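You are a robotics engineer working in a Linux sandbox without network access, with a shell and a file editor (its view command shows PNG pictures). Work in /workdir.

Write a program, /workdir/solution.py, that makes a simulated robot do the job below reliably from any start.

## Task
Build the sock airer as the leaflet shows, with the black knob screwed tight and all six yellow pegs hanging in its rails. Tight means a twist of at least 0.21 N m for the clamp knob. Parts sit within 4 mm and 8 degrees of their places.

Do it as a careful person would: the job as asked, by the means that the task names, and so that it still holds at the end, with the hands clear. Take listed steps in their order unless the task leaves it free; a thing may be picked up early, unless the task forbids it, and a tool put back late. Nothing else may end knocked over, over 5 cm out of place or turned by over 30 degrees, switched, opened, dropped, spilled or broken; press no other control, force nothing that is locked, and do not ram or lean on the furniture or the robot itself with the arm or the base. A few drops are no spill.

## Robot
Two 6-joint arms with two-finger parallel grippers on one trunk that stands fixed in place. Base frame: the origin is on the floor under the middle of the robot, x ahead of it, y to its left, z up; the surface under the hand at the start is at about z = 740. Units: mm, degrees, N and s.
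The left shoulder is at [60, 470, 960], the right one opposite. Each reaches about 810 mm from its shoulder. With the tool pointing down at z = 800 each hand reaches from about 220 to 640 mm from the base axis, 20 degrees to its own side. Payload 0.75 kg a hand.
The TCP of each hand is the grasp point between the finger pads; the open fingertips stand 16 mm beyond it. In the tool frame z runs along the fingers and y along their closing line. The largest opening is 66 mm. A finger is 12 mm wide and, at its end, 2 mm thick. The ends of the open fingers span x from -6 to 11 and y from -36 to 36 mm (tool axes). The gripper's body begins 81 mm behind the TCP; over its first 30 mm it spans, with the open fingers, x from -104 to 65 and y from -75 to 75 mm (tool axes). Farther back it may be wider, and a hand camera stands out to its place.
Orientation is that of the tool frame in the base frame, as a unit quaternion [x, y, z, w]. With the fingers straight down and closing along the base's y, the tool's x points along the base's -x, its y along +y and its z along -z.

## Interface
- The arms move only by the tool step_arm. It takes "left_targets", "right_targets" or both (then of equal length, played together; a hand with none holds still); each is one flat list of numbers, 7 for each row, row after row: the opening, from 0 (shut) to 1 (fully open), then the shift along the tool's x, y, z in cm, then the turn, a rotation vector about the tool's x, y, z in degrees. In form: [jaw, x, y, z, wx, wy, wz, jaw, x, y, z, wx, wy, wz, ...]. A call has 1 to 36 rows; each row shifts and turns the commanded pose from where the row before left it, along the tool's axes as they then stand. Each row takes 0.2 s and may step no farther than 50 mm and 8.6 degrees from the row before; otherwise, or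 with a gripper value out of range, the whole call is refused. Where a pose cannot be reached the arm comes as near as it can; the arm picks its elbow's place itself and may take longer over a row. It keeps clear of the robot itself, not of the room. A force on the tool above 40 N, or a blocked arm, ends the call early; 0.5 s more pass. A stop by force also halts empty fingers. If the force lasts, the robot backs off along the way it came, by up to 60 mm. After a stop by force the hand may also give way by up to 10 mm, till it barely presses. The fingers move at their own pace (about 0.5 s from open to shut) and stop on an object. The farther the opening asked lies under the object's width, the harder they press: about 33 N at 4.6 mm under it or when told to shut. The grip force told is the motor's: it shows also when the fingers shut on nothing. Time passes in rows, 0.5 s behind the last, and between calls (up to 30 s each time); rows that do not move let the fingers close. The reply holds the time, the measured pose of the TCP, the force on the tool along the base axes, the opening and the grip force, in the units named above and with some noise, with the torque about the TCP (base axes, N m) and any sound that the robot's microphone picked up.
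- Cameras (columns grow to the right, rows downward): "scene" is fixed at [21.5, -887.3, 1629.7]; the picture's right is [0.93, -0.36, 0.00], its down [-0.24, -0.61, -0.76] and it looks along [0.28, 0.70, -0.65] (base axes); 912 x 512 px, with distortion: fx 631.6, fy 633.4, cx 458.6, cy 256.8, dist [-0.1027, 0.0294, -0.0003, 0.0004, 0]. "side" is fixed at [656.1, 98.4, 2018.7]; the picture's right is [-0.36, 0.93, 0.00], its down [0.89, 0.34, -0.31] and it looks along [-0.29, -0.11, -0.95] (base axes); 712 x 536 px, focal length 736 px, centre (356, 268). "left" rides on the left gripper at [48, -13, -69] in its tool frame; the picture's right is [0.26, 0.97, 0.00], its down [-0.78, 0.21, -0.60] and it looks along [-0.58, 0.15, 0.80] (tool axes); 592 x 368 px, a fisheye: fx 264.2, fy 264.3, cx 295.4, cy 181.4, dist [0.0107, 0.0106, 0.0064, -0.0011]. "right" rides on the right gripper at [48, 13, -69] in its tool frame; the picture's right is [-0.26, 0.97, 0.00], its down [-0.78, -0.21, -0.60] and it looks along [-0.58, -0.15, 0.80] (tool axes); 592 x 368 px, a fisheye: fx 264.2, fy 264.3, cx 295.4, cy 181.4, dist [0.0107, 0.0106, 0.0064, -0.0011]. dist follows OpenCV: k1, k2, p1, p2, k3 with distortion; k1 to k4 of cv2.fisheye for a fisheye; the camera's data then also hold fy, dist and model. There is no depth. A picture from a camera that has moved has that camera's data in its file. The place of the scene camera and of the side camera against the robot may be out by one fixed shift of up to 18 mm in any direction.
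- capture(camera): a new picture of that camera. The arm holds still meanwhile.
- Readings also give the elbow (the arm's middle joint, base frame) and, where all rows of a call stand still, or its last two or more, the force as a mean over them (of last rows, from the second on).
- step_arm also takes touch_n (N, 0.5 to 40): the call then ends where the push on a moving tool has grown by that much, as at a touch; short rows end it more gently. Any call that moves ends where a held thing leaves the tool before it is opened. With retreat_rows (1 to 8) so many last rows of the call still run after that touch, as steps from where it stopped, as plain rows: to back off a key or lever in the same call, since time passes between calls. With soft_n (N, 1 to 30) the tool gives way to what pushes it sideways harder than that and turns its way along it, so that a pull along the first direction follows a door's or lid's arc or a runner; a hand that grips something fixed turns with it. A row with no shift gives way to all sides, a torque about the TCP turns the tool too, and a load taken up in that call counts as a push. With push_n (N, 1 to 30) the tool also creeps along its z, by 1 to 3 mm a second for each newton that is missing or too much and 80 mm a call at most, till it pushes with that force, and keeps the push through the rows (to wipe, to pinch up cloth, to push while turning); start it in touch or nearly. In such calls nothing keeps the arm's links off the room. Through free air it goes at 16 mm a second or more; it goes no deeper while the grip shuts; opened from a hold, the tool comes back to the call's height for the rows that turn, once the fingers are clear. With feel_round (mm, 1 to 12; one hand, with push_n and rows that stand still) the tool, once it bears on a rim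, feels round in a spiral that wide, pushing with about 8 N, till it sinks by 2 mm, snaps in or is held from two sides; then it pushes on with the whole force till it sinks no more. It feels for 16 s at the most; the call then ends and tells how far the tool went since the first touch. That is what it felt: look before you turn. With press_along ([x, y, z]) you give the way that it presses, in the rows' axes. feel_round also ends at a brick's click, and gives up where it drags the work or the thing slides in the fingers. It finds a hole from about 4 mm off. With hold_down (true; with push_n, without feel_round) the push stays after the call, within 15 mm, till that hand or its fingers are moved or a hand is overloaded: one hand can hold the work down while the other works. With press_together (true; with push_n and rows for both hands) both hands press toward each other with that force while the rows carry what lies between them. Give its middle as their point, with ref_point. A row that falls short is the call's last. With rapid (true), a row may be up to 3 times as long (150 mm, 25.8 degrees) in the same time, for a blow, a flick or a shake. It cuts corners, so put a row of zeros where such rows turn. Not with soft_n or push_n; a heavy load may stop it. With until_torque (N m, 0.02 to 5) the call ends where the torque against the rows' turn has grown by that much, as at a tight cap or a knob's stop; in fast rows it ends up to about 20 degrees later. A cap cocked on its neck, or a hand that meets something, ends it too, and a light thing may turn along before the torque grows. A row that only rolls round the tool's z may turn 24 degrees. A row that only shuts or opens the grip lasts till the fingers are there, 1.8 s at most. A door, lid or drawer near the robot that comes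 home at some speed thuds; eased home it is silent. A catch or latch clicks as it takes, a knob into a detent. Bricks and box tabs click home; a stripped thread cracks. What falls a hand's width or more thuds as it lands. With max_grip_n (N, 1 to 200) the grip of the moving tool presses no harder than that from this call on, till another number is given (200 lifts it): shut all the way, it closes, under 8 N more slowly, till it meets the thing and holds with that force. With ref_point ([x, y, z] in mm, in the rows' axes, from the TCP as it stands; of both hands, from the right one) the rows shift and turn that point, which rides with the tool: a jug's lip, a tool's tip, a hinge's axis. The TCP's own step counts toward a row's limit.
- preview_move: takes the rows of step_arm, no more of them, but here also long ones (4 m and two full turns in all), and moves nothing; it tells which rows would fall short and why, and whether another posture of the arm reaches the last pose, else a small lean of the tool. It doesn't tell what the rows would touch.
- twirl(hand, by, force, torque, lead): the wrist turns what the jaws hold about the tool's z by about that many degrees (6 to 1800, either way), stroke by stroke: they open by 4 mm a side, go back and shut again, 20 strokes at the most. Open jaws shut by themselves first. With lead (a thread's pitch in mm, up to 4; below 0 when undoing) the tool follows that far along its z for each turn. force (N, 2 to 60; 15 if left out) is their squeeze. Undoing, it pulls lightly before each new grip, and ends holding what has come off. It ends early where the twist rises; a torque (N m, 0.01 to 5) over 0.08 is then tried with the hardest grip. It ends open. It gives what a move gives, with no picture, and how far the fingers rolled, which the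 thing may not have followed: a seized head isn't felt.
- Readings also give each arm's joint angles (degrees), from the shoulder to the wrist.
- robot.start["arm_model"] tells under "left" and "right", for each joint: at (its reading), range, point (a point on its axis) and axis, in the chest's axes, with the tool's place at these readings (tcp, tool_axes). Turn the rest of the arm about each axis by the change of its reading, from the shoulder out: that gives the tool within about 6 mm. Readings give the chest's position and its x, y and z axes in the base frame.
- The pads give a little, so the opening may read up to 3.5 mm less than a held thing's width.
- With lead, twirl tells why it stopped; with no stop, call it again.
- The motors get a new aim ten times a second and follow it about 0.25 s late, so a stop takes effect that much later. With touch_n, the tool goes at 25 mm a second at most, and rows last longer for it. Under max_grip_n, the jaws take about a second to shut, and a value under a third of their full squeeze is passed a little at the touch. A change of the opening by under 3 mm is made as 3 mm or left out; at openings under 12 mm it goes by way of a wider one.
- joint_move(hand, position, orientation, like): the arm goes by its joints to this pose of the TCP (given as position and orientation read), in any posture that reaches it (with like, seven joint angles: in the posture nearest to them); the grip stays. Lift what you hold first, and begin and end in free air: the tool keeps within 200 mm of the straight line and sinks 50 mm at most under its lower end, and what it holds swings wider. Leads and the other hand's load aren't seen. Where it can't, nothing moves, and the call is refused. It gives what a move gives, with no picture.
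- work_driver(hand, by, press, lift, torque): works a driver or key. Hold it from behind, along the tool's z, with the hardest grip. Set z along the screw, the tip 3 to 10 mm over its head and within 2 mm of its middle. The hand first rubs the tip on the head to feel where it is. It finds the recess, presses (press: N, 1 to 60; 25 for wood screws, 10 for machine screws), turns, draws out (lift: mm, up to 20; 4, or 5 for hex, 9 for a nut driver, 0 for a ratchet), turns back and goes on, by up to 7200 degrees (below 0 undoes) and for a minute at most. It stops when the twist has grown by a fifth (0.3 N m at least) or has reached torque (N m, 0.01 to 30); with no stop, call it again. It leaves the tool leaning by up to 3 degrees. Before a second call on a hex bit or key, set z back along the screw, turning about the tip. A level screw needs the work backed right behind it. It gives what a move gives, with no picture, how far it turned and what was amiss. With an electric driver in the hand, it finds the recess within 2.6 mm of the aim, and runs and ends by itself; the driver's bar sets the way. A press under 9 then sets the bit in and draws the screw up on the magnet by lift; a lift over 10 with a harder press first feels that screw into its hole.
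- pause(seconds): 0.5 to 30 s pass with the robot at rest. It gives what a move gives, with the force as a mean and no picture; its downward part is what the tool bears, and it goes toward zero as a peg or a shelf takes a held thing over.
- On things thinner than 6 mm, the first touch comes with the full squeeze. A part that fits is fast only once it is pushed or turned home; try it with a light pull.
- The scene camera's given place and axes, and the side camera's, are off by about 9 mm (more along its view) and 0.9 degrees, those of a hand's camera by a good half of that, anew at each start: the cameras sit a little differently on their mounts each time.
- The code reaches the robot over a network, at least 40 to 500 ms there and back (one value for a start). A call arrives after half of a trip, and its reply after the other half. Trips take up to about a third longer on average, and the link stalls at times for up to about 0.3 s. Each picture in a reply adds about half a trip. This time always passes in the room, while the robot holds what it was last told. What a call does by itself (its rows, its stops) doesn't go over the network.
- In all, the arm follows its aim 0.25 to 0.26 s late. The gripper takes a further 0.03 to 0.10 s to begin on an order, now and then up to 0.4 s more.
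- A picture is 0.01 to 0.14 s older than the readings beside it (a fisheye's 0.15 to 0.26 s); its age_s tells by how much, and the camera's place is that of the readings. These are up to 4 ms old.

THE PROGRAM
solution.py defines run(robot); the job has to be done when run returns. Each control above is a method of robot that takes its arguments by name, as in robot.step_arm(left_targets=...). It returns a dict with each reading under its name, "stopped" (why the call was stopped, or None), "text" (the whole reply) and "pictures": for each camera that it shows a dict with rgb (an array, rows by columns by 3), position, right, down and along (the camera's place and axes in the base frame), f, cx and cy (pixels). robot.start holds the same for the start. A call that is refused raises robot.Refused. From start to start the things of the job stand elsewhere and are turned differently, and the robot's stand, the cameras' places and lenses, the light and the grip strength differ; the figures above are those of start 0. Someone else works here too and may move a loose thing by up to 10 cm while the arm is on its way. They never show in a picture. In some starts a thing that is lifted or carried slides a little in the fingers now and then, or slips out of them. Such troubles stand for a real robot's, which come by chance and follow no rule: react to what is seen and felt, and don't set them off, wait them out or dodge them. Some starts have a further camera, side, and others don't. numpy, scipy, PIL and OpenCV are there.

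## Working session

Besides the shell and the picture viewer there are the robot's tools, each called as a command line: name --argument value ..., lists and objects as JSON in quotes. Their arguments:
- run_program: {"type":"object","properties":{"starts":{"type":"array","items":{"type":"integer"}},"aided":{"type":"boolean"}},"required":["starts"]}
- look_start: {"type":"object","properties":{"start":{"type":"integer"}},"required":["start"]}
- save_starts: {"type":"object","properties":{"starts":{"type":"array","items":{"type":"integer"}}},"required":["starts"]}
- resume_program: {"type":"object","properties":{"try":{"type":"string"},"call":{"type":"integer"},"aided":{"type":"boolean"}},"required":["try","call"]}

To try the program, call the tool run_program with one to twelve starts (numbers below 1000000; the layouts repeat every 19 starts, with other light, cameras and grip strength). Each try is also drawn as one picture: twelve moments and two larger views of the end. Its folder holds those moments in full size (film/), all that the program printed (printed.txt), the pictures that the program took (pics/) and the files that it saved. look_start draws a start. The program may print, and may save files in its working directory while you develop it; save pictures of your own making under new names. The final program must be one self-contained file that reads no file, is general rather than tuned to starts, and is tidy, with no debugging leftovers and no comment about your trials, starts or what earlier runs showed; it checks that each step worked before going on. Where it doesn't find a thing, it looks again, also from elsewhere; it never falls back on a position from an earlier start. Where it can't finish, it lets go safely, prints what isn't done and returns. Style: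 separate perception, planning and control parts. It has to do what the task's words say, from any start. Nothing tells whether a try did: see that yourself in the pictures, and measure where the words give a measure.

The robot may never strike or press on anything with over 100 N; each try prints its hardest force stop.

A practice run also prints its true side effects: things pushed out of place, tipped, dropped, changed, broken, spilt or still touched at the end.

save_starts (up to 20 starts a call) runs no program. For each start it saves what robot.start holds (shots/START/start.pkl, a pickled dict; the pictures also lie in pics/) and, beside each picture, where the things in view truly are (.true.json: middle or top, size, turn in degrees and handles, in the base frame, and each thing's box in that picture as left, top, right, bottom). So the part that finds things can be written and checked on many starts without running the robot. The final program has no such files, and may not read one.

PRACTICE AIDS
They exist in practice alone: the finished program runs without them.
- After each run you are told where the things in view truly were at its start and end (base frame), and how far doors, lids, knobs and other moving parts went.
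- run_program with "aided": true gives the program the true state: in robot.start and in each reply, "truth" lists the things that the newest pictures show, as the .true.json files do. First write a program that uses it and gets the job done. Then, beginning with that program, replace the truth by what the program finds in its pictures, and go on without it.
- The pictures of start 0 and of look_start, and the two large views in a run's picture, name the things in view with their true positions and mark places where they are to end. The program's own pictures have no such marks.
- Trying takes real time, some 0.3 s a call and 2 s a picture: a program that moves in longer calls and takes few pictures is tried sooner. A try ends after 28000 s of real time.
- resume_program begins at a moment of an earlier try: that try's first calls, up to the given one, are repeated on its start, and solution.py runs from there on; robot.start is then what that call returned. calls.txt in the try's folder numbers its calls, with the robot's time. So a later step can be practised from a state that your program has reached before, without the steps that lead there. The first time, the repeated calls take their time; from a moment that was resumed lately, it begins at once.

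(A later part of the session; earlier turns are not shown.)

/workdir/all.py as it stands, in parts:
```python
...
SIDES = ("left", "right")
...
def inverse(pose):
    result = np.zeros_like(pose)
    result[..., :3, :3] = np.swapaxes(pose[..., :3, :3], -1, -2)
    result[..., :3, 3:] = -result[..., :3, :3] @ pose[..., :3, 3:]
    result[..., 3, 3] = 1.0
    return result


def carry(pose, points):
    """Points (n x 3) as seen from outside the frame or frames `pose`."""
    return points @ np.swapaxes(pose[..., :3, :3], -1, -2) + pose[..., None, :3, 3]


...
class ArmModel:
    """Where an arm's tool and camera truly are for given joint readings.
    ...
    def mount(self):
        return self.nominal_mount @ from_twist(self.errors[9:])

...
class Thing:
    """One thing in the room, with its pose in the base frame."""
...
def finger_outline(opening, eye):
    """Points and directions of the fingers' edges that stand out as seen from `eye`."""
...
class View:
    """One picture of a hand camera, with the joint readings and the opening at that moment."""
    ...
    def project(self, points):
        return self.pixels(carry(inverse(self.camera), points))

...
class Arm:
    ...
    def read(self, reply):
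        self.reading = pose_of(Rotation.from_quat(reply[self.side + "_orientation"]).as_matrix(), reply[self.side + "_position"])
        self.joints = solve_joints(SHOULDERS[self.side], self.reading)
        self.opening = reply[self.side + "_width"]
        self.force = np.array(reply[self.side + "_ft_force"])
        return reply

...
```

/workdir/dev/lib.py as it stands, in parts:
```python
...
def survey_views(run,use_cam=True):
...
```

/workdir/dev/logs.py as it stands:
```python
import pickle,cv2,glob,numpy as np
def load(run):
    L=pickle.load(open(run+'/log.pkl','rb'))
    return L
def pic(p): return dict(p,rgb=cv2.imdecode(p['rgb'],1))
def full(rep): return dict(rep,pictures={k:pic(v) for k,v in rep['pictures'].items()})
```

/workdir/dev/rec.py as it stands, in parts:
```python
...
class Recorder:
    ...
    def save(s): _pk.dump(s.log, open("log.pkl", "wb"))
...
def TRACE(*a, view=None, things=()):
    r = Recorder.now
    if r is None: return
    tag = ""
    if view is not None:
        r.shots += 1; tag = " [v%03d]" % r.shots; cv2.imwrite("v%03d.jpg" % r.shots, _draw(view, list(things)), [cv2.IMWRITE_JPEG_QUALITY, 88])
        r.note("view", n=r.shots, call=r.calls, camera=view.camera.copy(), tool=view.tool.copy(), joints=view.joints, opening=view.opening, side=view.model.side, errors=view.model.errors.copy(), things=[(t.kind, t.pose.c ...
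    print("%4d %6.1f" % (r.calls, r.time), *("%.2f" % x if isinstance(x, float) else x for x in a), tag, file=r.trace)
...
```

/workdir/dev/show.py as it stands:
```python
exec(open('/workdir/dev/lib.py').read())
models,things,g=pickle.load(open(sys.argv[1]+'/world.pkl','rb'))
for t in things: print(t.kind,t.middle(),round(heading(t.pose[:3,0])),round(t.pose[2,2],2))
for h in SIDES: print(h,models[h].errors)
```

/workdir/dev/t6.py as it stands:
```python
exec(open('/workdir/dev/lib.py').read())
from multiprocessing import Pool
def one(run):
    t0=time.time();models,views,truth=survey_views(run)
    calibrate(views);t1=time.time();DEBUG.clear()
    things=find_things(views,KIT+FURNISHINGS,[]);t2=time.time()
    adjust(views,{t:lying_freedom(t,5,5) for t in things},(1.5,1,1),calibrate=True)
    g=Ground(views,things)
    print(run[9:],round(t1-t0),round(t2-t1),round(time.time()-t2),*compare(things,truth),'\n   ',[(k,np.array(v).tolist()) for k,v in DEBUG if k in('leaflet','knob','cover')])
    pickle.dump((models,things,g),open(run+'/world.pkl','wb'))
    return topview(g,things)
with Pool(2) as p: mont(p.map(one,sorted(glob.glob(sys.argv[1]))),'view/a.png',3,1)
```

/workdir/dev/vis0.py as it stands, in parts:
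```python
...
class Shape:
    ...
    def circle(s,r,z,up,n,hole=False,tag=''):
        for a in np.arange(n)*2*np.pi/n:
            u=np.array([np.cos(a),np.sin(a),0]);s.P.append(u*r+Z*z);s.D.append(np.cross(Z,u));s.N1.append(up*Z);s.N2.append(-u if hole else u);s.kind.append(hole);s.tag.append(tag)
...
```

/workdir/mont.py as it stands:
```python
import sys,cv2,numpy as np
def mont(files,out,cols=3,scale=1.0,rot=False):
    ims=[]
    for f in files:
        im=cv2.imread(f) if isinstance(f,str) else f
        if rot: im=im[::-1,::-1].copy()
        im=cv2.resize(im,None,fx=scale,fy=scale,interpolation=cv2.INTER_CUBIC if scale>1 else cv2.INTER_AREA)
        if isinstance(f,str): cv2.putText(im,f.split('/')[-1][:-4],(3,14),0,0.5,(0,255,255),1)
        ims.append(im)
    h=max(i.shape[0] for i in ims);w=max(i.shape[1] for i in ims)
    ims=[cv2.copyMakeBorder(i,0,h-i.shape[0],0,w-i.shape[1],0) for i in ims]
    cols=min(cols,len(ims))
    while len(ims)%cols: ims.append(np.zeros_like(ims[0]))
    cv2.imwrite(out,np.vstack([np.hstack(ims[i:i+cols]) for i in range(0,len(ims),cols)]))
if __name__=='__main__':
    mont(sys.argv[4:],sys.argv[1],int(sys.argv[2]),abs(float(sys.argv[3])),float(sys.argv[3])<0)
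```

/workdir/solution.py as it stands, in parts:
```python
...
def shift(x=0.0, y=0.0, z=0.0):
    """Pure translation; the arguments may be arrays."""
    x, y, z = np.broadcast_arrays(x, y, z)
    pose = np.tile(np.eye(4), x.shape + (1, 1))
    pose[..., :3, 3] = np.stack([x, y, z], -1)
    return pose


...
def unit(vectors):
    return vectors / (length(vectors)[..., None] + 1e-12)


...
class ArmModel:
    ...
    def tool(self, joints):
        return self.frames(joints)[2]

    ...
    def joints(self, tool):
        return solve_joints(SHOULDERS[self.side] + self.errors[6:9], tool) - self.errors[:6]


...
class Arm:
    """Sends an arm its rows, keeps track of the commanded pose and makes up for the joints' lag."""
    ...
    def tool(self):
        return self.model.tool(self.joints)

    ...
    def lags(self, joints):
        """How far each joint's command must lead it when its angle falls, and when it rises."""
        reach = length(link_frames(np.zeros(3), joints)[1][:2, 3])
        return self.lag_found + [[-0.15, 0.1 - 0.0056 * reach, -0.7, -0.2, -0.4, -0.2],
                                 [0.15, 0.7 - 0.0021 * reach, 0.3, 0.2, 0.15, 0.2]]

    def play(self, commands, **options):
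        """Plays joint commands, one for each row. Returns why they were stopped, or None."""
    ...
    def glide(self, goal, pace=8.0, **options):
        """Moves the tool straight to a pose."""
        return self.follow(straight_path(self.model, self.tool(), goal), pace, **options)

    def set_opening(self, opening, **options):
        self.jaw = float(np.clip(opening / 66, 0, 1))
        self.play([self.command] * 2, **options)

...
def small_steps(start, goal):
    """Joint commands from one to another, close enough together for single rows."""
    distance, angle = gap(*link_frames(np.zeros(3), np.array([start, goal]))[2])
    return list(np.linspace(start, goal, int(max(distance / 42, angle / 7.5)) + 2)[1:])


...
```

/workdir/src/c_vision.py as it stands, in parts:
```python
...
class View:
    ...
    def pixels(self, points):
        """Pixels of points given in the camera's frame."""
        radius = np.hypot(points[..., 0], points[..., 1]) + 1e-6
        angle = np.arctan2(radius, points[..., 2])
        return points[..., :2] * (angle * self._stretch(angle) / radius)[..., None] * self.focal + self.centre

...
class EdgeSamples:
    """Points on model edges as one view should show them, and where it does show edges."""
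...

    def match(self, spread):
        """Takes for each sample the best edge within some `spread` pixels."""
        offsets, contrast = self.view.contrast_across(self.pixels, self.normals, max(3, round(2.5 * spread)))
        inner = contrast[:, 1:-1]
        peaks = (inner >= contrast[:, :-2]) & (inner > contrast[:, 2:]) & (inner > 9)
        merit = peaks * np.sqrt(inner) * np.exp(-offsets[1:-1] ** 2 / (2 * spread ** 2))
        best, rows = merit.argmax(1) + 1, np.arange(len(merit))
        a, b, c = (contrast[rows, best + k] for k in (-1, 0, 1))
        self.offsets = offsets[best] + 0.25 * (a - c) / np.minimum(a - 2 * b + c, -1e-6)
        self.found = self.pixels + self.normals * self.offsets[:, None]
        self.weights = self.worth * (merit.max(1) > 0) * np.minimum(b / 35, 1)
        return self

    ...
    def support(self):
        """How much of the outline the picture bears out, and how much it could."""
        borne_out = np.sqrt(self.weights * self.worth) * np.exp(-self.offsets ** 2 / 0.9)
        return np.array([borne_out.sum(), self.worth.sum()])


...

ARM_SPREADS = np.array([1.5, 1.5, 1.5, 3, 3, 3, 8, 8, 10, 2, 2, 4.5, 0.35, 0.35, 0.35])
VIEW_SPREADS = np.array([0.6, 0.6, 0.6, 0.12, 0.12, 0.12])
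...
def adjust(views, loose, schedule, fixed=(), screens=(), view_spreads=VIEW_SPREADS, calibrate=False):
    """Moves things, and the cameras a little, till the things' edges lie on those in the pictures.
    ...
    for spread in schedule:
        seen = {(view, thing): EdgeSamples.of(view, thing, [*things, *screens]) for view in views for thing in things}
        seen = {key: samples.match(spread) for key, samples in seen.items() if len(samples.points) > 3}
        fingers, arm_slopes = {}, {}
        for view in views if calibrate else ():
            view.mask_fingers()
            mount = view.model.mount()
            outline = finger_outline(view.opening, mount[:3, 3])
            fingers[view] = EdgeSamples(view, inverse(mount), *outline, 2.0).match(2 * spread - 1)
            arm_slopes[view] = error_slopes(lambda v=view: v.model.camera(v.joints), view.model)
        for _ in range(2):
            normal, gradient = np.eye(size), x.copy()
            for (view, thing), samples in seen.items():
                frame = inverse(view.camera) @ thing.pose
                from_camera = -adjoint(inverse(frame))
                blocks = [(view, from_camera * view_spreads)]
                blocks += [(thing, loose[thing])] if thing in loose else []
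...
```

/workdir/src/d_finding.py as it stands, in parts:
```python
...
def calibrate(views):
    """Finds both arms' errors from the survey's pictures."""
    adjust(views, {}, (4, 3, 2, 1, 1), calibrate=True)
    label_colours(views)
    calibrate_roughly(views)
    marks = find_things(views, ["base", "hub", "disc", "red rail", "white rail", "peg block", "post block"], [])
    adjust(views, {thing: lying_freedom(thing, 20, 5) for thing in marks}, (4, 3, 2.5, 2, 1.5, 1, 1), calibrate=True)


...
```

View /workdir/view/a.png

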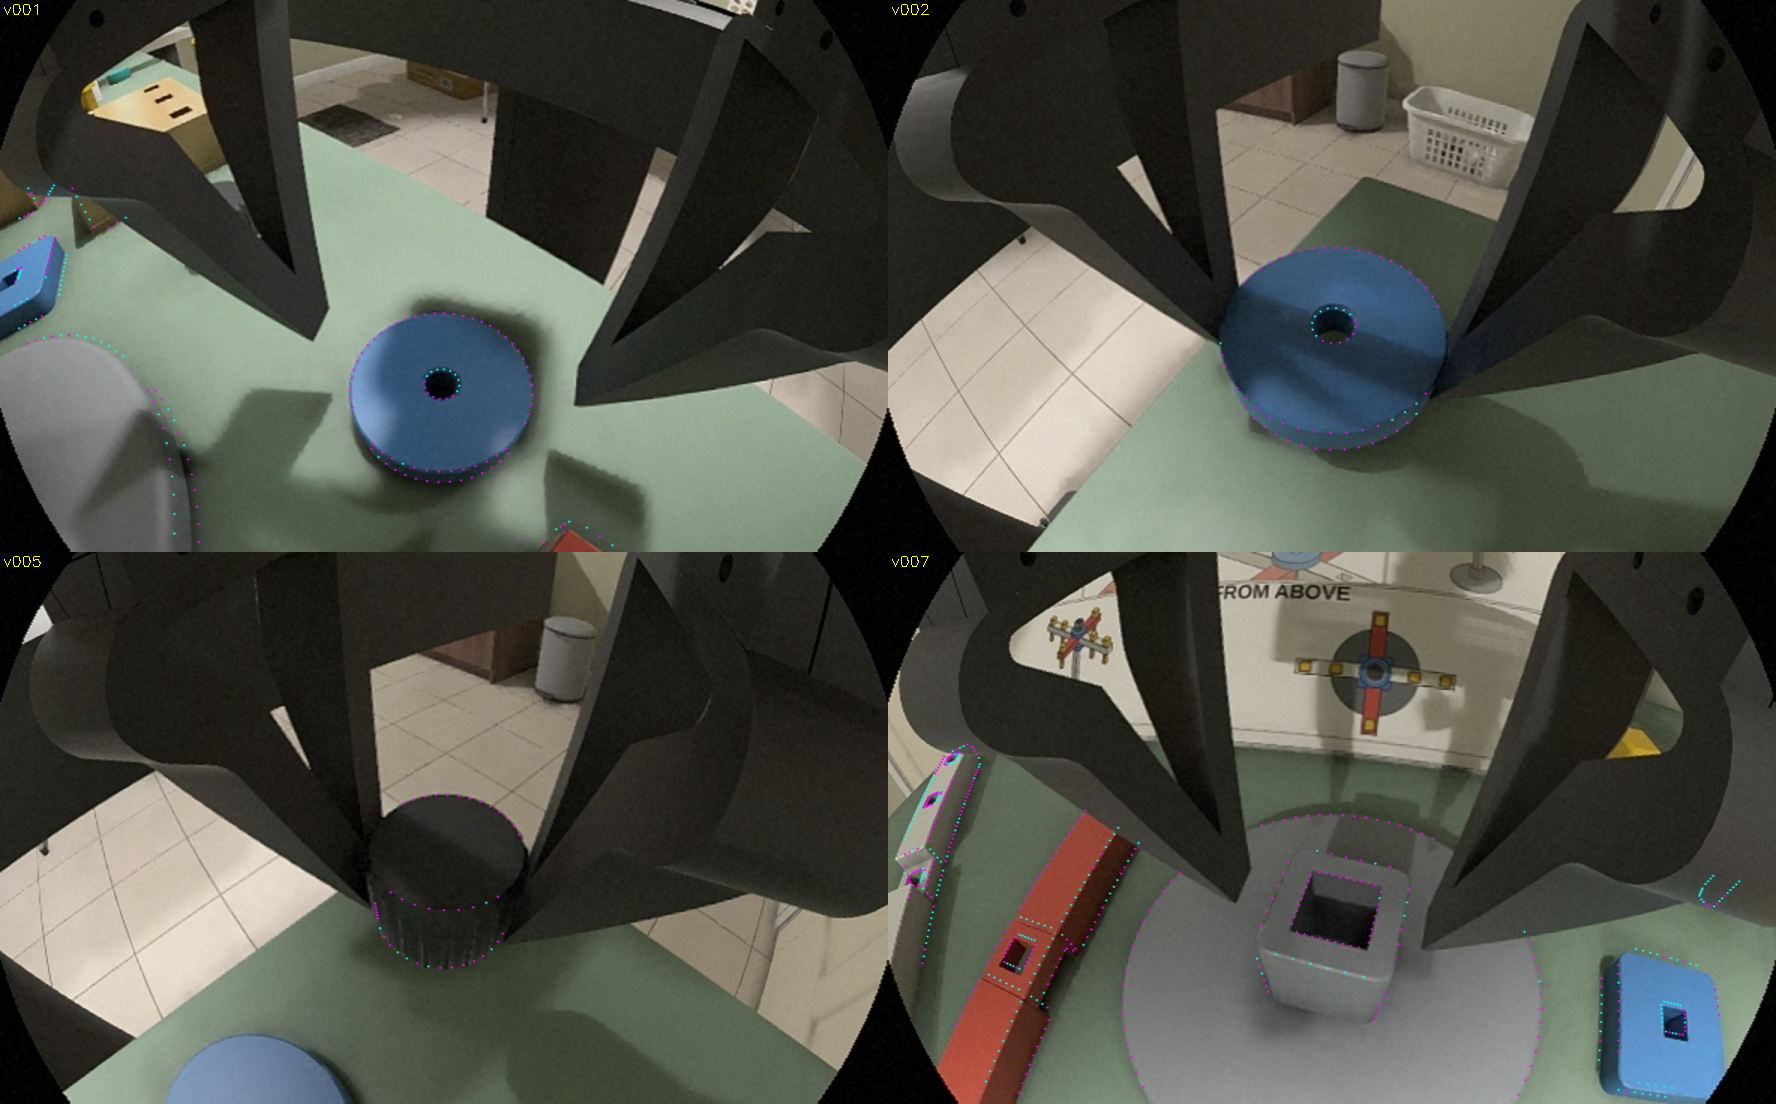

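View /workdir/runs/012_start2/film.png

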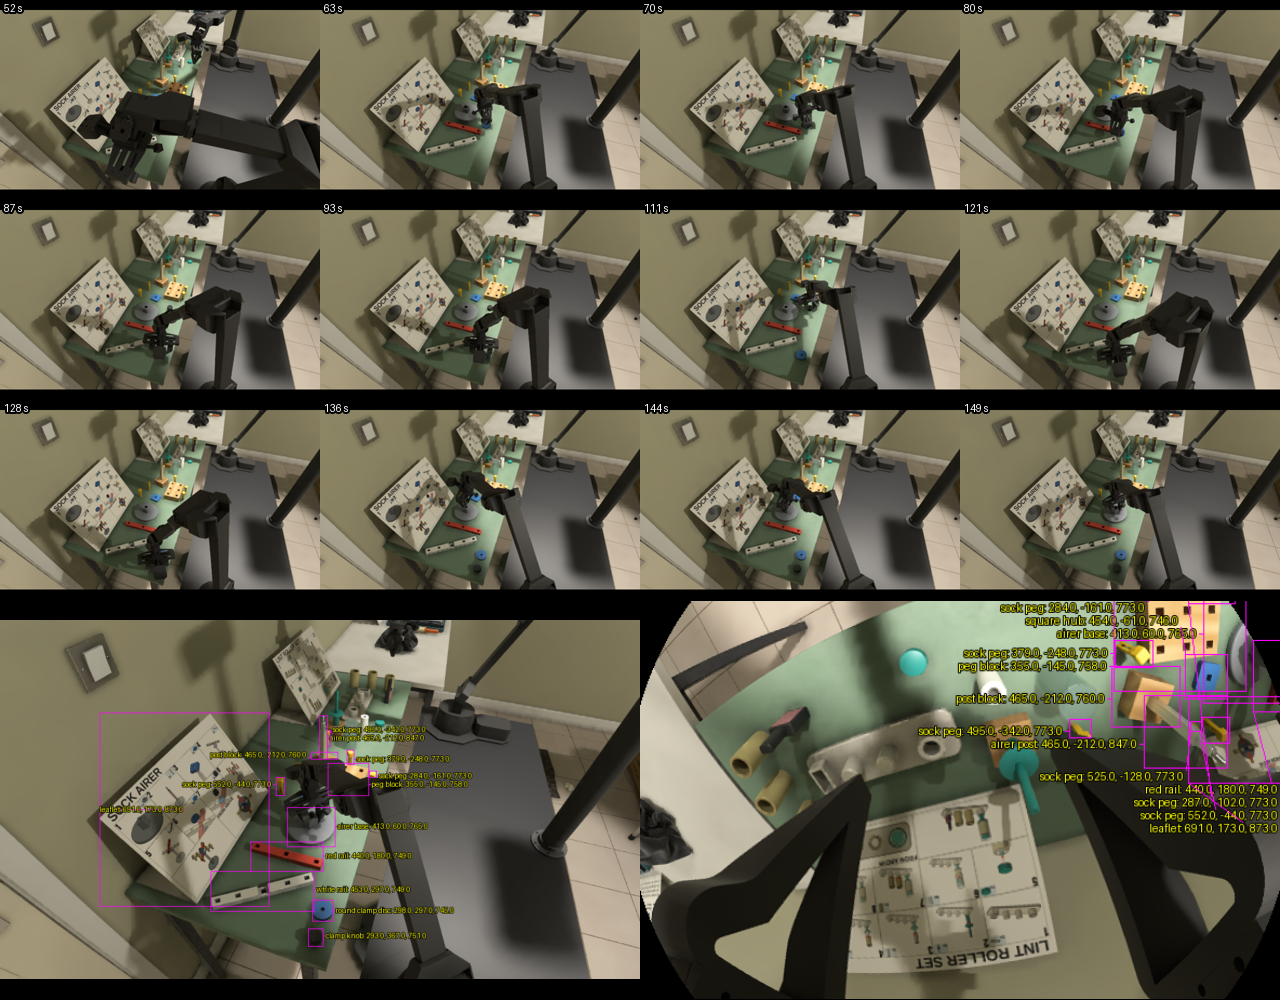

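```bash
cd /workdir && cat > dev/ex13.py <<'EOF'
def run(robot):
    r=Recorder(robot,78)
    try:
        st=_pk.load(open('/workdir/runs/007_start2/log.pkl','rb'))[0][2]
        r.start=dict(robot.start,pictures=st['pictures']);h='left';a=Arm(r,h);a.jaw=0
        T0=a.tool();d=unit(np.array([-122,-34,0.]))
        for up,ks in ((0,range(0,9)),(20,range(8,17))):
            for k in ks:
                q=a.model.joints(shift(*(d*8*k+Z*up))@T0)
                s=a.play(small_steps(a.command,q+a.lags(q).mean(0))*1+[q+a.lags(q).mean(0)]*2)
                TRACE(up,k*8,(a.tool()-T0)[:3,3],(a.tool()-T0)[:3,3]@d,a.force,a.command-a.joints,s)
        a.set_opening(50);a.glide(a.tool()@shift(z=-60))
    finally: r.save()
EOF
cat src/*.py dev/rec.py dev/ex13.py > solution.py
```

```text
(no output)
```

resume_program --try "012_start2" --call 78

```text
start 2: the program ran to its end; ended at 170 s after 21 calls; force stops 0; side effects: none; picture: runs/013_start2/film.png
truly, at the start (base frame, mm): airer base middle [467.0, 68.0, 765.0], turned 174.0 degrees; airer post middle [465.0, -212.0, 847.0], turned -110.0 degrees; square hub middle [454.0, -61.0, 746.0], turned 78.0 degrees; white rail middle [453.0, 297.0, 749.0], turned 35.0 degrees; red rail middle [440.0, 180.0, 749.0], turned 1.0 degrees; sock peg middle [525.0, -128.0, 773.0], turned 135.0 degrees; sock peg middle [284.0, -161.0, 773.0], turned -93.0 degrees; sock peg middle [379.0, -248.0, 773.0], turned -54.0 degrees; sock peg middle [287.0, -102.0, 773.0], turned 61.0 degrees; sock peg middle [495.0, -342.0, 773.0], turned 6.0 degrees; sock peg middle [552.0, -44.0, 773.0], turned 7.0 degrees; round clamp disc middle [329.0, 118.0, 745.0], turned 78.0 degrees; clamp knob middle [343.0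, 0.0, 751.0], turned -156.0 degrees; peg block middle [355.0, -145.0, 758.0], turned -90.0 degrees; roller cover middle [410.0, -365.0, 793.0], turned 90.0 degrees; post block middle [465.0, -212.0, 760.0], turned -110.0 degrees
truly, at the end (base frame, mm): airer base middle [354.0, 43.0, 765.0], turned 174.0 degrees; airer post middle [465.0, -212.0, 847.0], turned -110.0 degrees; square hub middle [454.0, -61.0, 746.0], turned 78.0 degrees; white rail middle [453.0, 297.0, 749.0], turned 35.0 degrees; red rail middle [440.0, 180.0, 749.0], turned 1.0 degrees; sock peg middle [525.0, -128.0, 773.0], turned 135.0 degrees; sock peg middle [284.0, -161.0, 773.0], turned -93.0 degrees; sock peg middle [379.0, -248.0, 773.0], turned -54.0 degrees; sock peg middle [287.0, -102.0, 773.0], turned 61.0 degrees; sock peg middle [495.0, -342.0, 773.0], turned 6.0 degrees; sock peg middle [552.0, -44.0, 773.0], turned 7.0 degrees; round clamp disc middle [298.0, 297.0, 745.0], turned -27.0 degrees; clamp knob middle [293.0, 367.0, 751.0], turned 13.0 degrees; peg block middle [355.0, -145.0, 758.0], turned -90.0 degrees; post block middle [465.0, -212.0, 760.0], turned -110.0 degrees; spool middle [380.0, -460.0, 781.0], turned 90.0 degrees
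```

```bash
cd /workdir && cat runs/013_start2/trace.txt
```

```text
  80  146.1 0 0 [-0.1  0.   0.2] 0.10 [-2.1  2.2 -1.7] [ 0.01 -1.69 -0.23 -0.01 -0.13  0.13] None 
  81  147.2 0 8 [-0.5  0.4  0.2] 0.37 [ 18.1 -13.5  -0.4] [-0.57 -2.11  0.61 -0.41 -0.11  0.06] None 
  82  148.4 0 16 [-5.   2.  -0.2] 4.28 [ 18.  -10.8  -2.2] [-1.08 -2.03  0.39 -0.41  0.04  0.37] None 
  83  149.7 0 24 [-10.5   2.8  -0.9] 9.36 [17.8 -8.9 -1.6] [-1.35 -2.04  0.3  -0.78 -0.    0.51] None 
  84  150.8 0 32 [-15.    2.6  -1. ] 13.75 [18.5 -6.4 -1.6] [-1.66 -2.12  0.44 -1.05  0.02  0.57] None 
  85  152.0 0 40 [-22.6   1.5  -1.8] 21.37 [17.  -6.6 -0.7] [-1.73 -2.16  0.39 -1.15 -0.14  0.67] None 
  86  153.2 0 48 [-30.5  -0.7  -2.8] 29.57 [15.7 -5.9  0.2] [-1.66 -2.29  0.47 -1.35 -0.26  0.84] None 
  87  154.4 0 56 [-39.6  -4.2  -3.6] 39.27 [11.2 -1.5 -1.6] [-1.53 -2.33  0.4  -1.17 -0.15  0.79] None 
  88  155.6 0 64 [-46.   -5.6  -4. ] 45.81 [15.7 -6.1 -2. ] [-1.67 -2.43  0.53 -1.26 -0.27  0.82] None 
  89  156.8 20 64 [-58.7  -7.9  -2.9] 58.67 [ 11.8 -10.2 -12. ] [-0.81 -4.13 -0.08 -0.21  0.31  0.38] None 
  90  158.0 20 72 [-66.5  -8.8  -2.4] 66.42 [ 12.9 -11.  -12. ] [-0.91 -4.17  0.13 -0.11 -0.32  0.1 ] None 
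  91  159.2 20 80 [-74.4 -11.5  -2. ] 74.76 [ 13.5 -12.5 -11.5] [-0.83 -4.12  0.11 -0.18 -0.27  0.22] None 
  92  160.4 20 88 [-82.5 -13.4  -1.6] 83.07 [ 12.2  -9.7 -12.5] [-0.79 -4.03  0.02 -0.22 -0.35  0.28] None 
  93  161.6 20 96 [-89.5 -15.4  -1.7] 90.35 [ 12.3 -11.1 -11.4] [-0.86 -3.98 -0.11 -0.21 -0.1   0.21] None 
  94  162.8 20 104 [-98.3 -17.9  -1.4] 99.50 [ 10.9 -11.  -11.5] [-0.68 -3.88 -0.25 -0.37 -0.09  0.48] None 
  95  164.0 20 112 [-104.8  -19.8   -1.3] 106.27 [ 10.4 -11.1 -10.3] [-0.82 -3.94 -0.11 -0.32 -0.15  0.32] None 
  96  165.2 20 120 [-113.5  -22.6   -1. ] 115.40 [  9.9 -10.1 -12.4] [-0.66 -3.85 -0.24 -0.4  -0.05  0.31] None 
  97  166.4 20 128 [-120.9  -25.1   -0.8] 123.20 [ 11.2 -11.3 -10.7] [-0.67 -3.9  -0.11 -0.36 -0.13  0.39] None 
```

```bash
cd /workdir && cat > dev/t13.py <<'EOF'
exec(open('/workdir/dev/lib.py').read())
def logged_views(run):
    L=load(run);out={}
    for n,k,r in L:
        if n=='capture': p=pic(r['pictures'][k['camera']])
        if n=='note' and k['tag']=='view':
            m=ArmModel(k['side']);m.errors=k['errors'];out[k['n']]=(View(p,m,k['joints'],k['opening']),[Thing(*t) for t in k['things']],k)
    return out
if __name__=='__main__':
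  V=logged_views('runs/012_start2');ims=[]
  for n in (1,2,7):
    v,th,k=V[n];sc=5
    im=cv2.resize((255*(v.image[...,::-1]/255)**.5).astype(np.uint8),None,fx=sc,fy=sc,interpolation=cv2.INTER_CUBIC)
    P=carry(v.tool,finger_outline(v.opening,v.model.mount()[:3,3])[0])
    for p in v.project(P): cv2.circle(im,tuple(np.round((p+.5)*sc-.5).astype(int)),2,(255,0,255),-1)
    for p in v.project(carry(v.tool,np.array([[x,s*v.opening/2,16] for x in(-6,11) for s in(1,-1)]))): cv2.circle(im,tuple(np.round((p+.5)*sc-.5).astype(int)),4,(0,255,255),-1)
    ims.append(im[::-1,::-1][150*sc:290*sc,160*sc:450*sc].copy())
  mont(ims[:2],'view/a.png',1,.9)
EOF
python dev/t13.py
```

```text
(no output)
```

View /workdir/view/a.png

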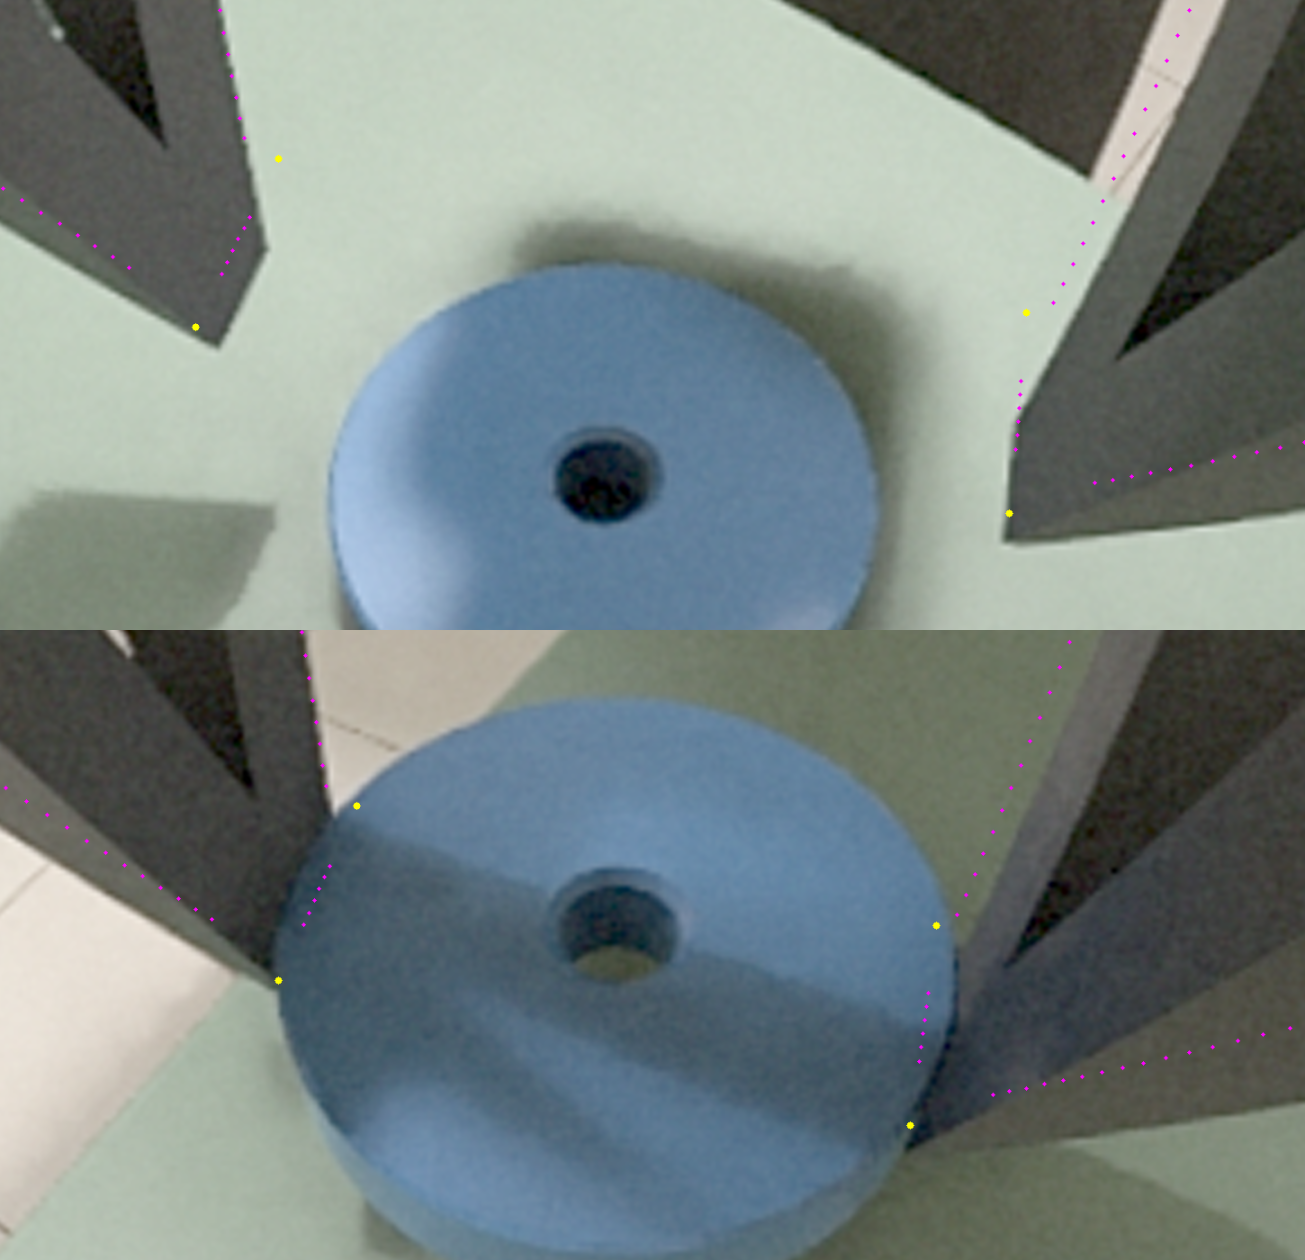

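```bash
cd /workdir && python - <<'EOF'
p='/workdir/src/c_vision.py';s=open(p).read()
s=s.replace('''    def match(self, spread):
        """Takes for each sample the best edge within some `spread` pixels."""''','''    def match(self, spread, share=0.0):
        """Takes for each sample the best edge within some `spread` pixels that has a share of the top contrast."""''')
s=s.replace("(inner > 9)\n","(inner > np.maximum(9, share * inner.max(1, keepdims=True)))\n")
s=s.replace(".match(2 * spread - 1)",".match(2 * spread - 1, share=0.7)")
open(p,'w').write(s)
p='/workdir/src/d_finding.py';s=open(p).read()
s=s.replace("adjust(views, {}, (4, 3, 2, 1, 1), calibrate=True)","adjust(views, {}, (7, 6, 5, 4, 3, 2, 1, 1), calibrate=True)")
open(p,'w').write(s)
EOF
cat > dev/t14.py <<'EOF'
exec(open('/workdir/dev/lib.py').read())
ims=[]
for run in sorted(glob.glob('runs/007_*')):
    models,views,truth=survey_views(run)
    adjust(views, {}, (7, 6, 5, 4, 3, 2, 1, 1), calibrate=True)
    for h in SIDES:
        m=models[h].mount();S=[(v,EdgeSamples(v,inverse(m),*finger_outline(v.opening,m[:3,3]),2.).match(1.5,.7)) for v in views if v.model.side==h]
        sup=sum(s.support() for v,s in S);print(run[9:],h,'%.2f'%(sup[0]/sup[1]),models[h].errors[9:],np.array([s.support()[0]/s.support()[1] for v,s in S]))
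        if run.endswith('t2'):
          for v,s in S[::2]:
            sc=3;im=cv2.resize((255*(v.image[...,::-1]/255)**.5).astype(np.uint8),None,fx=sc,fy=sc,interpolation=cv2.INTER_CUBIC)
            for p in s.pixels: cv2.circle(im,tuple(np.round((p+.5)*sc-.5).astype(int)),1,(255,0,255),-1)
            ims.append(im[::-1,::-1][130*sc:260*sc,160*sc:450*sc].copy())
mont(ims,'view/a.png',2,.8)
EOF
python dev/t14.py
```

```text
start1007 left 0.77 [ -0.33  -1.43 -10.55  -0.12   0.13   0.4 ] [0.87 0.81 0.7  0.91 0.75 0.83 0.69 0.72]
start1007 right 0.74 [-2.62 -1.76 -9.34  0.55 -0.19 -0.36] [0.76 0.72 0.66 0.74 0.88 0.67 0.79 0.85]
start11 left 0.79 [ 2.92  4.36  8.72  0.12 -0.13 -0.13] [0.78 0.8  0.79 0.91 0.82 0.77 0.75 0.75]
start11 right 0.69 [-3.73  5.19 -3.5  -0.49 -0.19  0.15] [0.76 0.58 0.72 0.73 0.58 0.52 0.81 0.78]
start123456 left 0.73 [ 3.99  1.02 -3.52  0.08  0.79  0.32] [0.81 0.75 0.76 0.84 0.73 0.72 0.66 0.7 ]
start123456 right 0.79 [ 3.67  3.28  2.23  0.25 -0.04 -0.25] [0.81 0.77 0.81 0.79 0.92 0.73 0.83 0.74]
start2 left 0.80 [ 0.05  2.9   7.19 -0.02  0.45  0.  ] [0.83 0.83 0.81 0.93 0.8  0.76 0.77 0.78]
start2 right 0.80 [ 1.21 -3.58  2.39  0.01  0.02 -0.28] [0.81 0.76 0.81 0.74 0.77 0.75 0.86 0.85]
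start3 left 0.81 [ 1.58 -1.39 -1.49  0.08  0.1   0.14] [0.84 0.82 0.82 0.92 0.81 0.77 0.75 0.8 ]
start3 right 0.77 [ 3.15 -4.67  6.42  0.6  -0.44 -0.37] [0.72 0.72 0.84 0.75 0.81 0.73 0.79 0.81]
start39 left 0.77 [ 2.92  0.02 -6.49  0.3   0.18 -0.29] [0.75 0.83 0.77 0.85 0.79 0.71 0.76 0.77]
start39 right 0.80 [-0.23 -0.18 -4.75  0.51 -0.1  -0.05] [0.79 0.75 0.82 0.81 0.81 0.77 0.84 0.8 ]
start4 left 0.82 [ 0.32  0.22  0.89 -0.06 -0.33 -0.  ] [0.88 0.84 0.83 0.97 0.87 0.86 0.73 0.71]
start4 right 0.79 [-5.06 -2.    0.97  0.23 -0.22 -0.19] [0.81 0.71 0.79 0.86 0.77 0.72 0.82 0.84]
start5 left 0.78 [ 0.79  0.47 -9.7  -0.25  0.52  0.39] [0.82 0.82 0.79 0.89 0.76 0.76 0.72 0.74]
start5 right 0.76 [ 0.07 -1.18  4.07  0.1  -0.25 -0.37] [0.77 0.66 0.8  0.73 0.74 0.71 0.83 0.81]
start6 left 0.75 [ 3.18 -0.1   5.71 -0.18  0.39 -0.07] [0.86 0.8  0.74 0.87 0.7  0.73 0.67 0.75]
start6 right 0.80 [ 1.64 -4.31 -0.31  0.34 -0.01 -0.29] [0.84 0.77 0.78 0.79 0.87 0.75 0.82 0.85]
start7 left 0.79 [1.22 5.7  3.78 0.17 0.35 0.11] [0.84 0.81 0.79 0.91 0.81 0.8  0.81 0.67]
start7 right 0.81 [-1.19  1.71 -5.49  0.45 -0.62  0.13] [0.81 0.76 0.82 0.8  0.87 0.74 0.85 0.88]
start8 left 0.79 [-0.79 -1.14  2.02  0.   -0.03  0.13] [0.85 0.85 0.77 0.89 0.81 0.76 0.7  0.74]
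start8 right 0.70 [-4.27 -0.95 -5.48  0.27 -0.51  0.05] [0.72 0.66 0.59 0.66 0.7  0.66 0.81 0.85]
start9 left 0.82 [ 2.22 -0.98  6.9  -0.36  0.16  0.02] [0.83 0.86 0.82 0.94 0.78 0.82 0.76 0.8 ]
start9 right 0.78 [ 4.47  0.18  7.01 -0.02  0.43 -0.24] [0.78 0.7  0.82 0.75 0.86 0.73 0.85 0.76]
```

View /workdir/view/a.png

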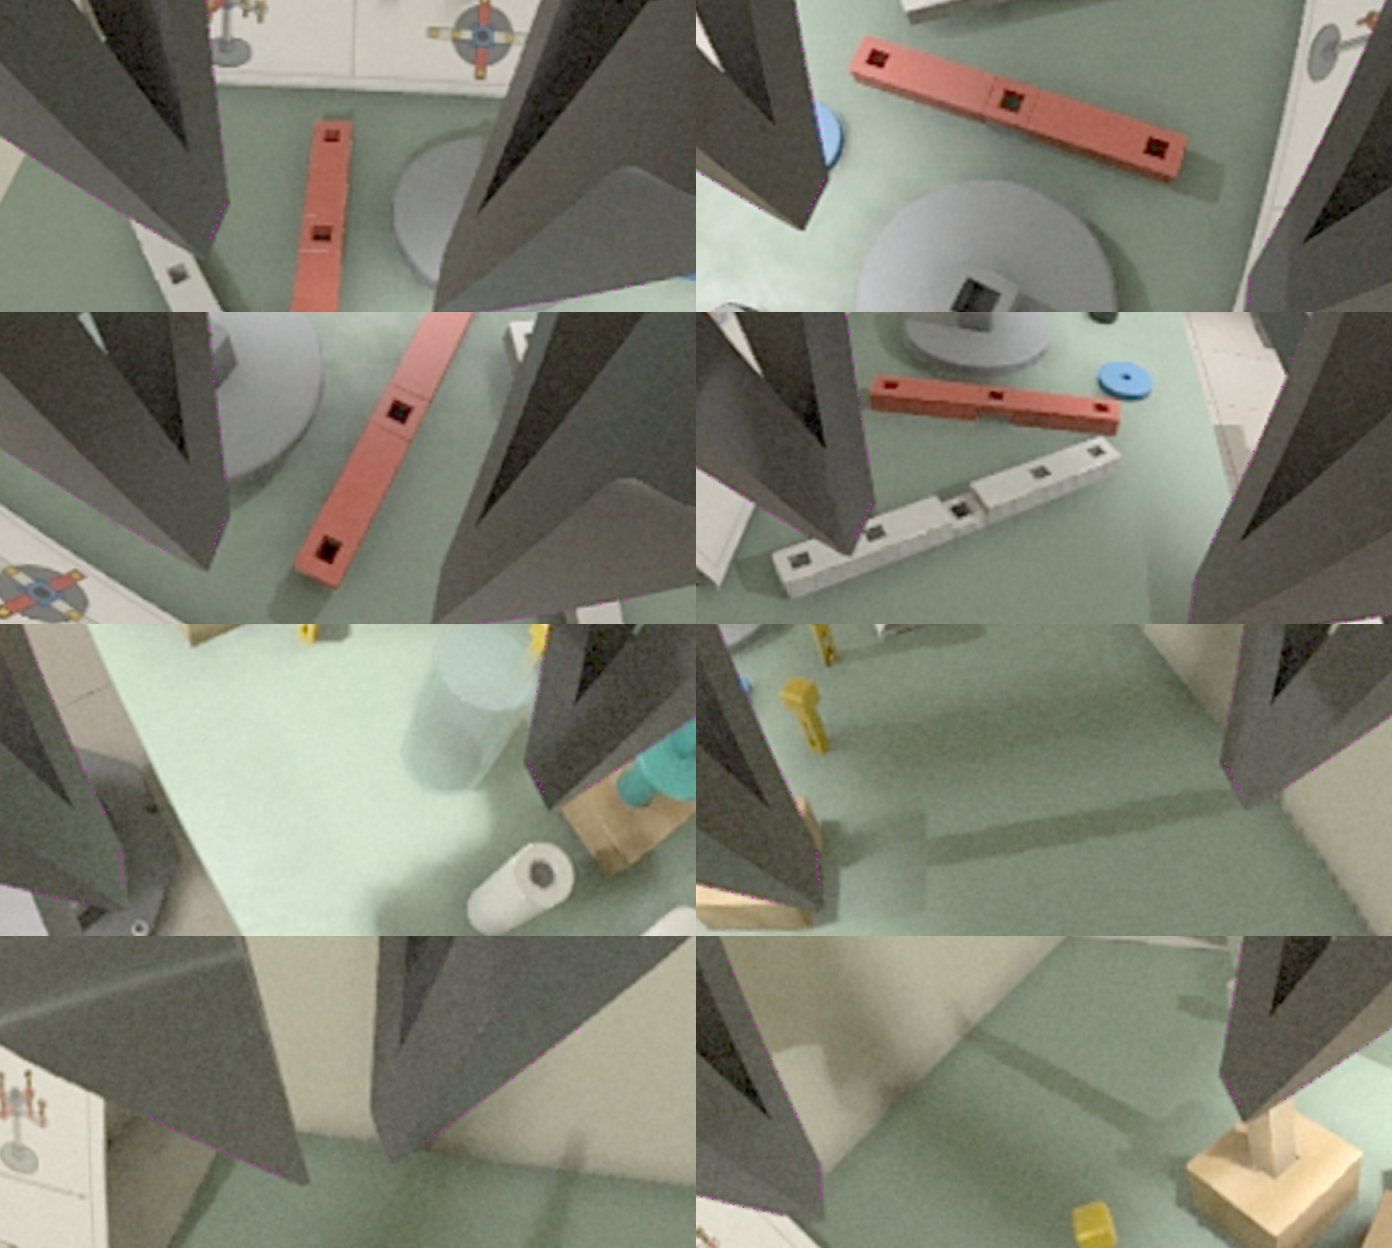

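```bash
cd /workdir && sed -i 's/8, 8, 10, 2, 2, 4.5, 0.35, 0.35, 0.35/8, 8, 10, 3, 3, 6, 0.4, 0.4, 0.4/' src/c_vision.py && python dev/t6.py 'runs/007_*' | cut -c1-260; python dev/show.py runs/007_start2 | tail -2
```

```text
start123456 9 10 3 n=15 gauge [5.18 5.69] 0.3 [] 
    [('leaflet', [[0.71, 0.18], [0.68, 0.17], [0.67, 0.28], [0.64, 0.19]]), ('knob', [[1.25, 0.5], [1.12, 0.79]]), ('cover', [[0.37, 0.67], [0.26, 0.15], [0.26, 0.67]])]
start2 10 10 3 n=16 gauge [-1.97 -4.76] -0.3 [] 
    [('leaflet', [[0.68, 0.28], [0.64, 0.26], [0.62, 0.24], [0.62, 0.27]]), ('knob', [[1.23, 0.46], [1.04, 0.8]]), ('cover', [[0.36, 0.6], [0.28, 0.22]])]
start3 10 10 3 n=16 gauge [-2.36 -5.68] -0.3 ['disc 2.8mm -2deg up1.0/0', 'white rail 4.5mm 1deg up-1.0/0', 'peg 2.8mm 1deg up1.0/0', 'knob 2.7mm 3deg up1.0/0'] 
    [('leaflet', [[0.67, 0.31], [0.65, 0.25], [0.62, 0.25], [0.61, 0.24]]), ('knob', [[1.24, 0.36], [1.17, 0.68]]), ('cover', [[0.36, 0.59], [0.28, 0.12]])]
start39 10 9 3 n=16 gauge [ 1.16 -2.2 ] 0.0 [] 
    [('leaflet', [[0.7, 0.14], [0.68, 0.21], [0.67, 0.17], [0.65, 0.19]]), ('knob', [[1.22, 0.44], [1.02, 0.76], [0.99, 0.27]]), ('cover', [[0.47, 0.7], [0.35, 0.24], [0.3, 0.22]])]
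start6 10 9 3 n=16 gauge [-2.   -0.33] 0.0 [] 
    [('leaflet', [[0.72, 0.18], [0.72, 0.17], [0.71, 0.26], [0.7, 0.36]]), ('knob', [[1.25, 0.45], [1.2, 0.78]]), ('cover', [[0.58, 0.63], [0.42, 0.29], [0.35, 0.24]])]
start7 10 9 3 n=16 gauge [-9.88 -1.63] -0.1 [] 
    [('leaflet', [[0.69, 0.22], [0.67, 0.2], [0.63, 0.23], [0.63, 0.24]]), ('knob', [[1.29, 0.49], [1.2, 0.79]]), ('cover', [[0.34, 0.61]])]
start1007 13 11 3 n=15 gauge [-2.42  2.15] 0.4 ['peg 1.4mm 90deg up1.0/0'] 
    [('leaflet', [[0.7, 0.2], [0.64, 0.18], [0.64, 0.16], [0.63, 0.18]]), ('knob', [[1.15, 0.42], [1.01, 0.69], [0.98, 0.23], [0.97, 0.25]]), ('cover', [[0.43, 0.57], [0.27, 0.18]])]
start11 10 10 4 n=14 gauge [-1.26 -4.22] -0.5 ['peg 1.4mm 78deg up1.0/0'] 
    [('leaflet', [[0.69, 0.19], [0.65, 0.21], [0.63, 0.2], [0.63, 0.18]]), ('knob', [[0.97, 0.26], [0.96, 0.23], [0.92, 0.31], [0.92, 0.26]]), ('cover', [[0.51, 0.5], [0.34, 0.5], [0.31, 0.22]])]
start4 9 9 5 n=16 gauge [-1.25 -4.73] -0.1 [] 
    [('leaflet', [[0.71, 0.28], [0.64, 0.23], [0.63, 0.17], [0.63, 0.19]]), ('knob', [[1.27, 0.49], [1.06, 0.79]]), ('cover', [[0.36, 0.61], [0.35, 0.41]])]
start5 9 9 3 n=16 gauge [2.76 2.87] 0.2 [] 
    [('leaflet', [[0.69, 0.35], [0.66, 0.2], [0.64, 0.19], [0.63, 0.2]]), ('knob', [[1.23, 0.42], [1.12, 0.76]]), ('cover', [[0.31, 0.53], [0.26, 0.26]])]
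start8 10 10 4 n=16 gauge [ 1.   -0.14] -0.1 ['peg 1.4mm -86deg up1.0/0', 'peg 1.8mm 90deg up1.0/0'] 
    [('leaflet', [[0.66, 0.25], [0.65, 0.2], [0.63, 0.25], [0.62, 0.24]]), ('knob', [[1.2, 0.42], [1.0, 0.67]]), ('cover', [[0.42, 0.53], [0.28, 0.14]])]
start9 8 10 2 n=16 gauge [-2.97 -2.16] -0.2 [] 
    [('leaflet', [[0.7, 0.25], [0.65, 0.2], [0.65, 0.25], [0.65, 0.22]]), ('knob', [[1.23, 0.42], [1.21, 0.76]]), ('cover', [[0.42, 0.52], [0.28, 0.15]])]
left [-0.92  0.41 -0.41  4.01  0.18 -0.16 -1.39  0.5   3.59 -0.05  2.76  7.24 -0.12  0.52  0.02]
right [ 0.12 -0.04 -0.51  0.33  0.34 -2.55  4.37  2.14  0.69  1.11 -3.88  2.47 -0.2   0.1  -0.23]
```

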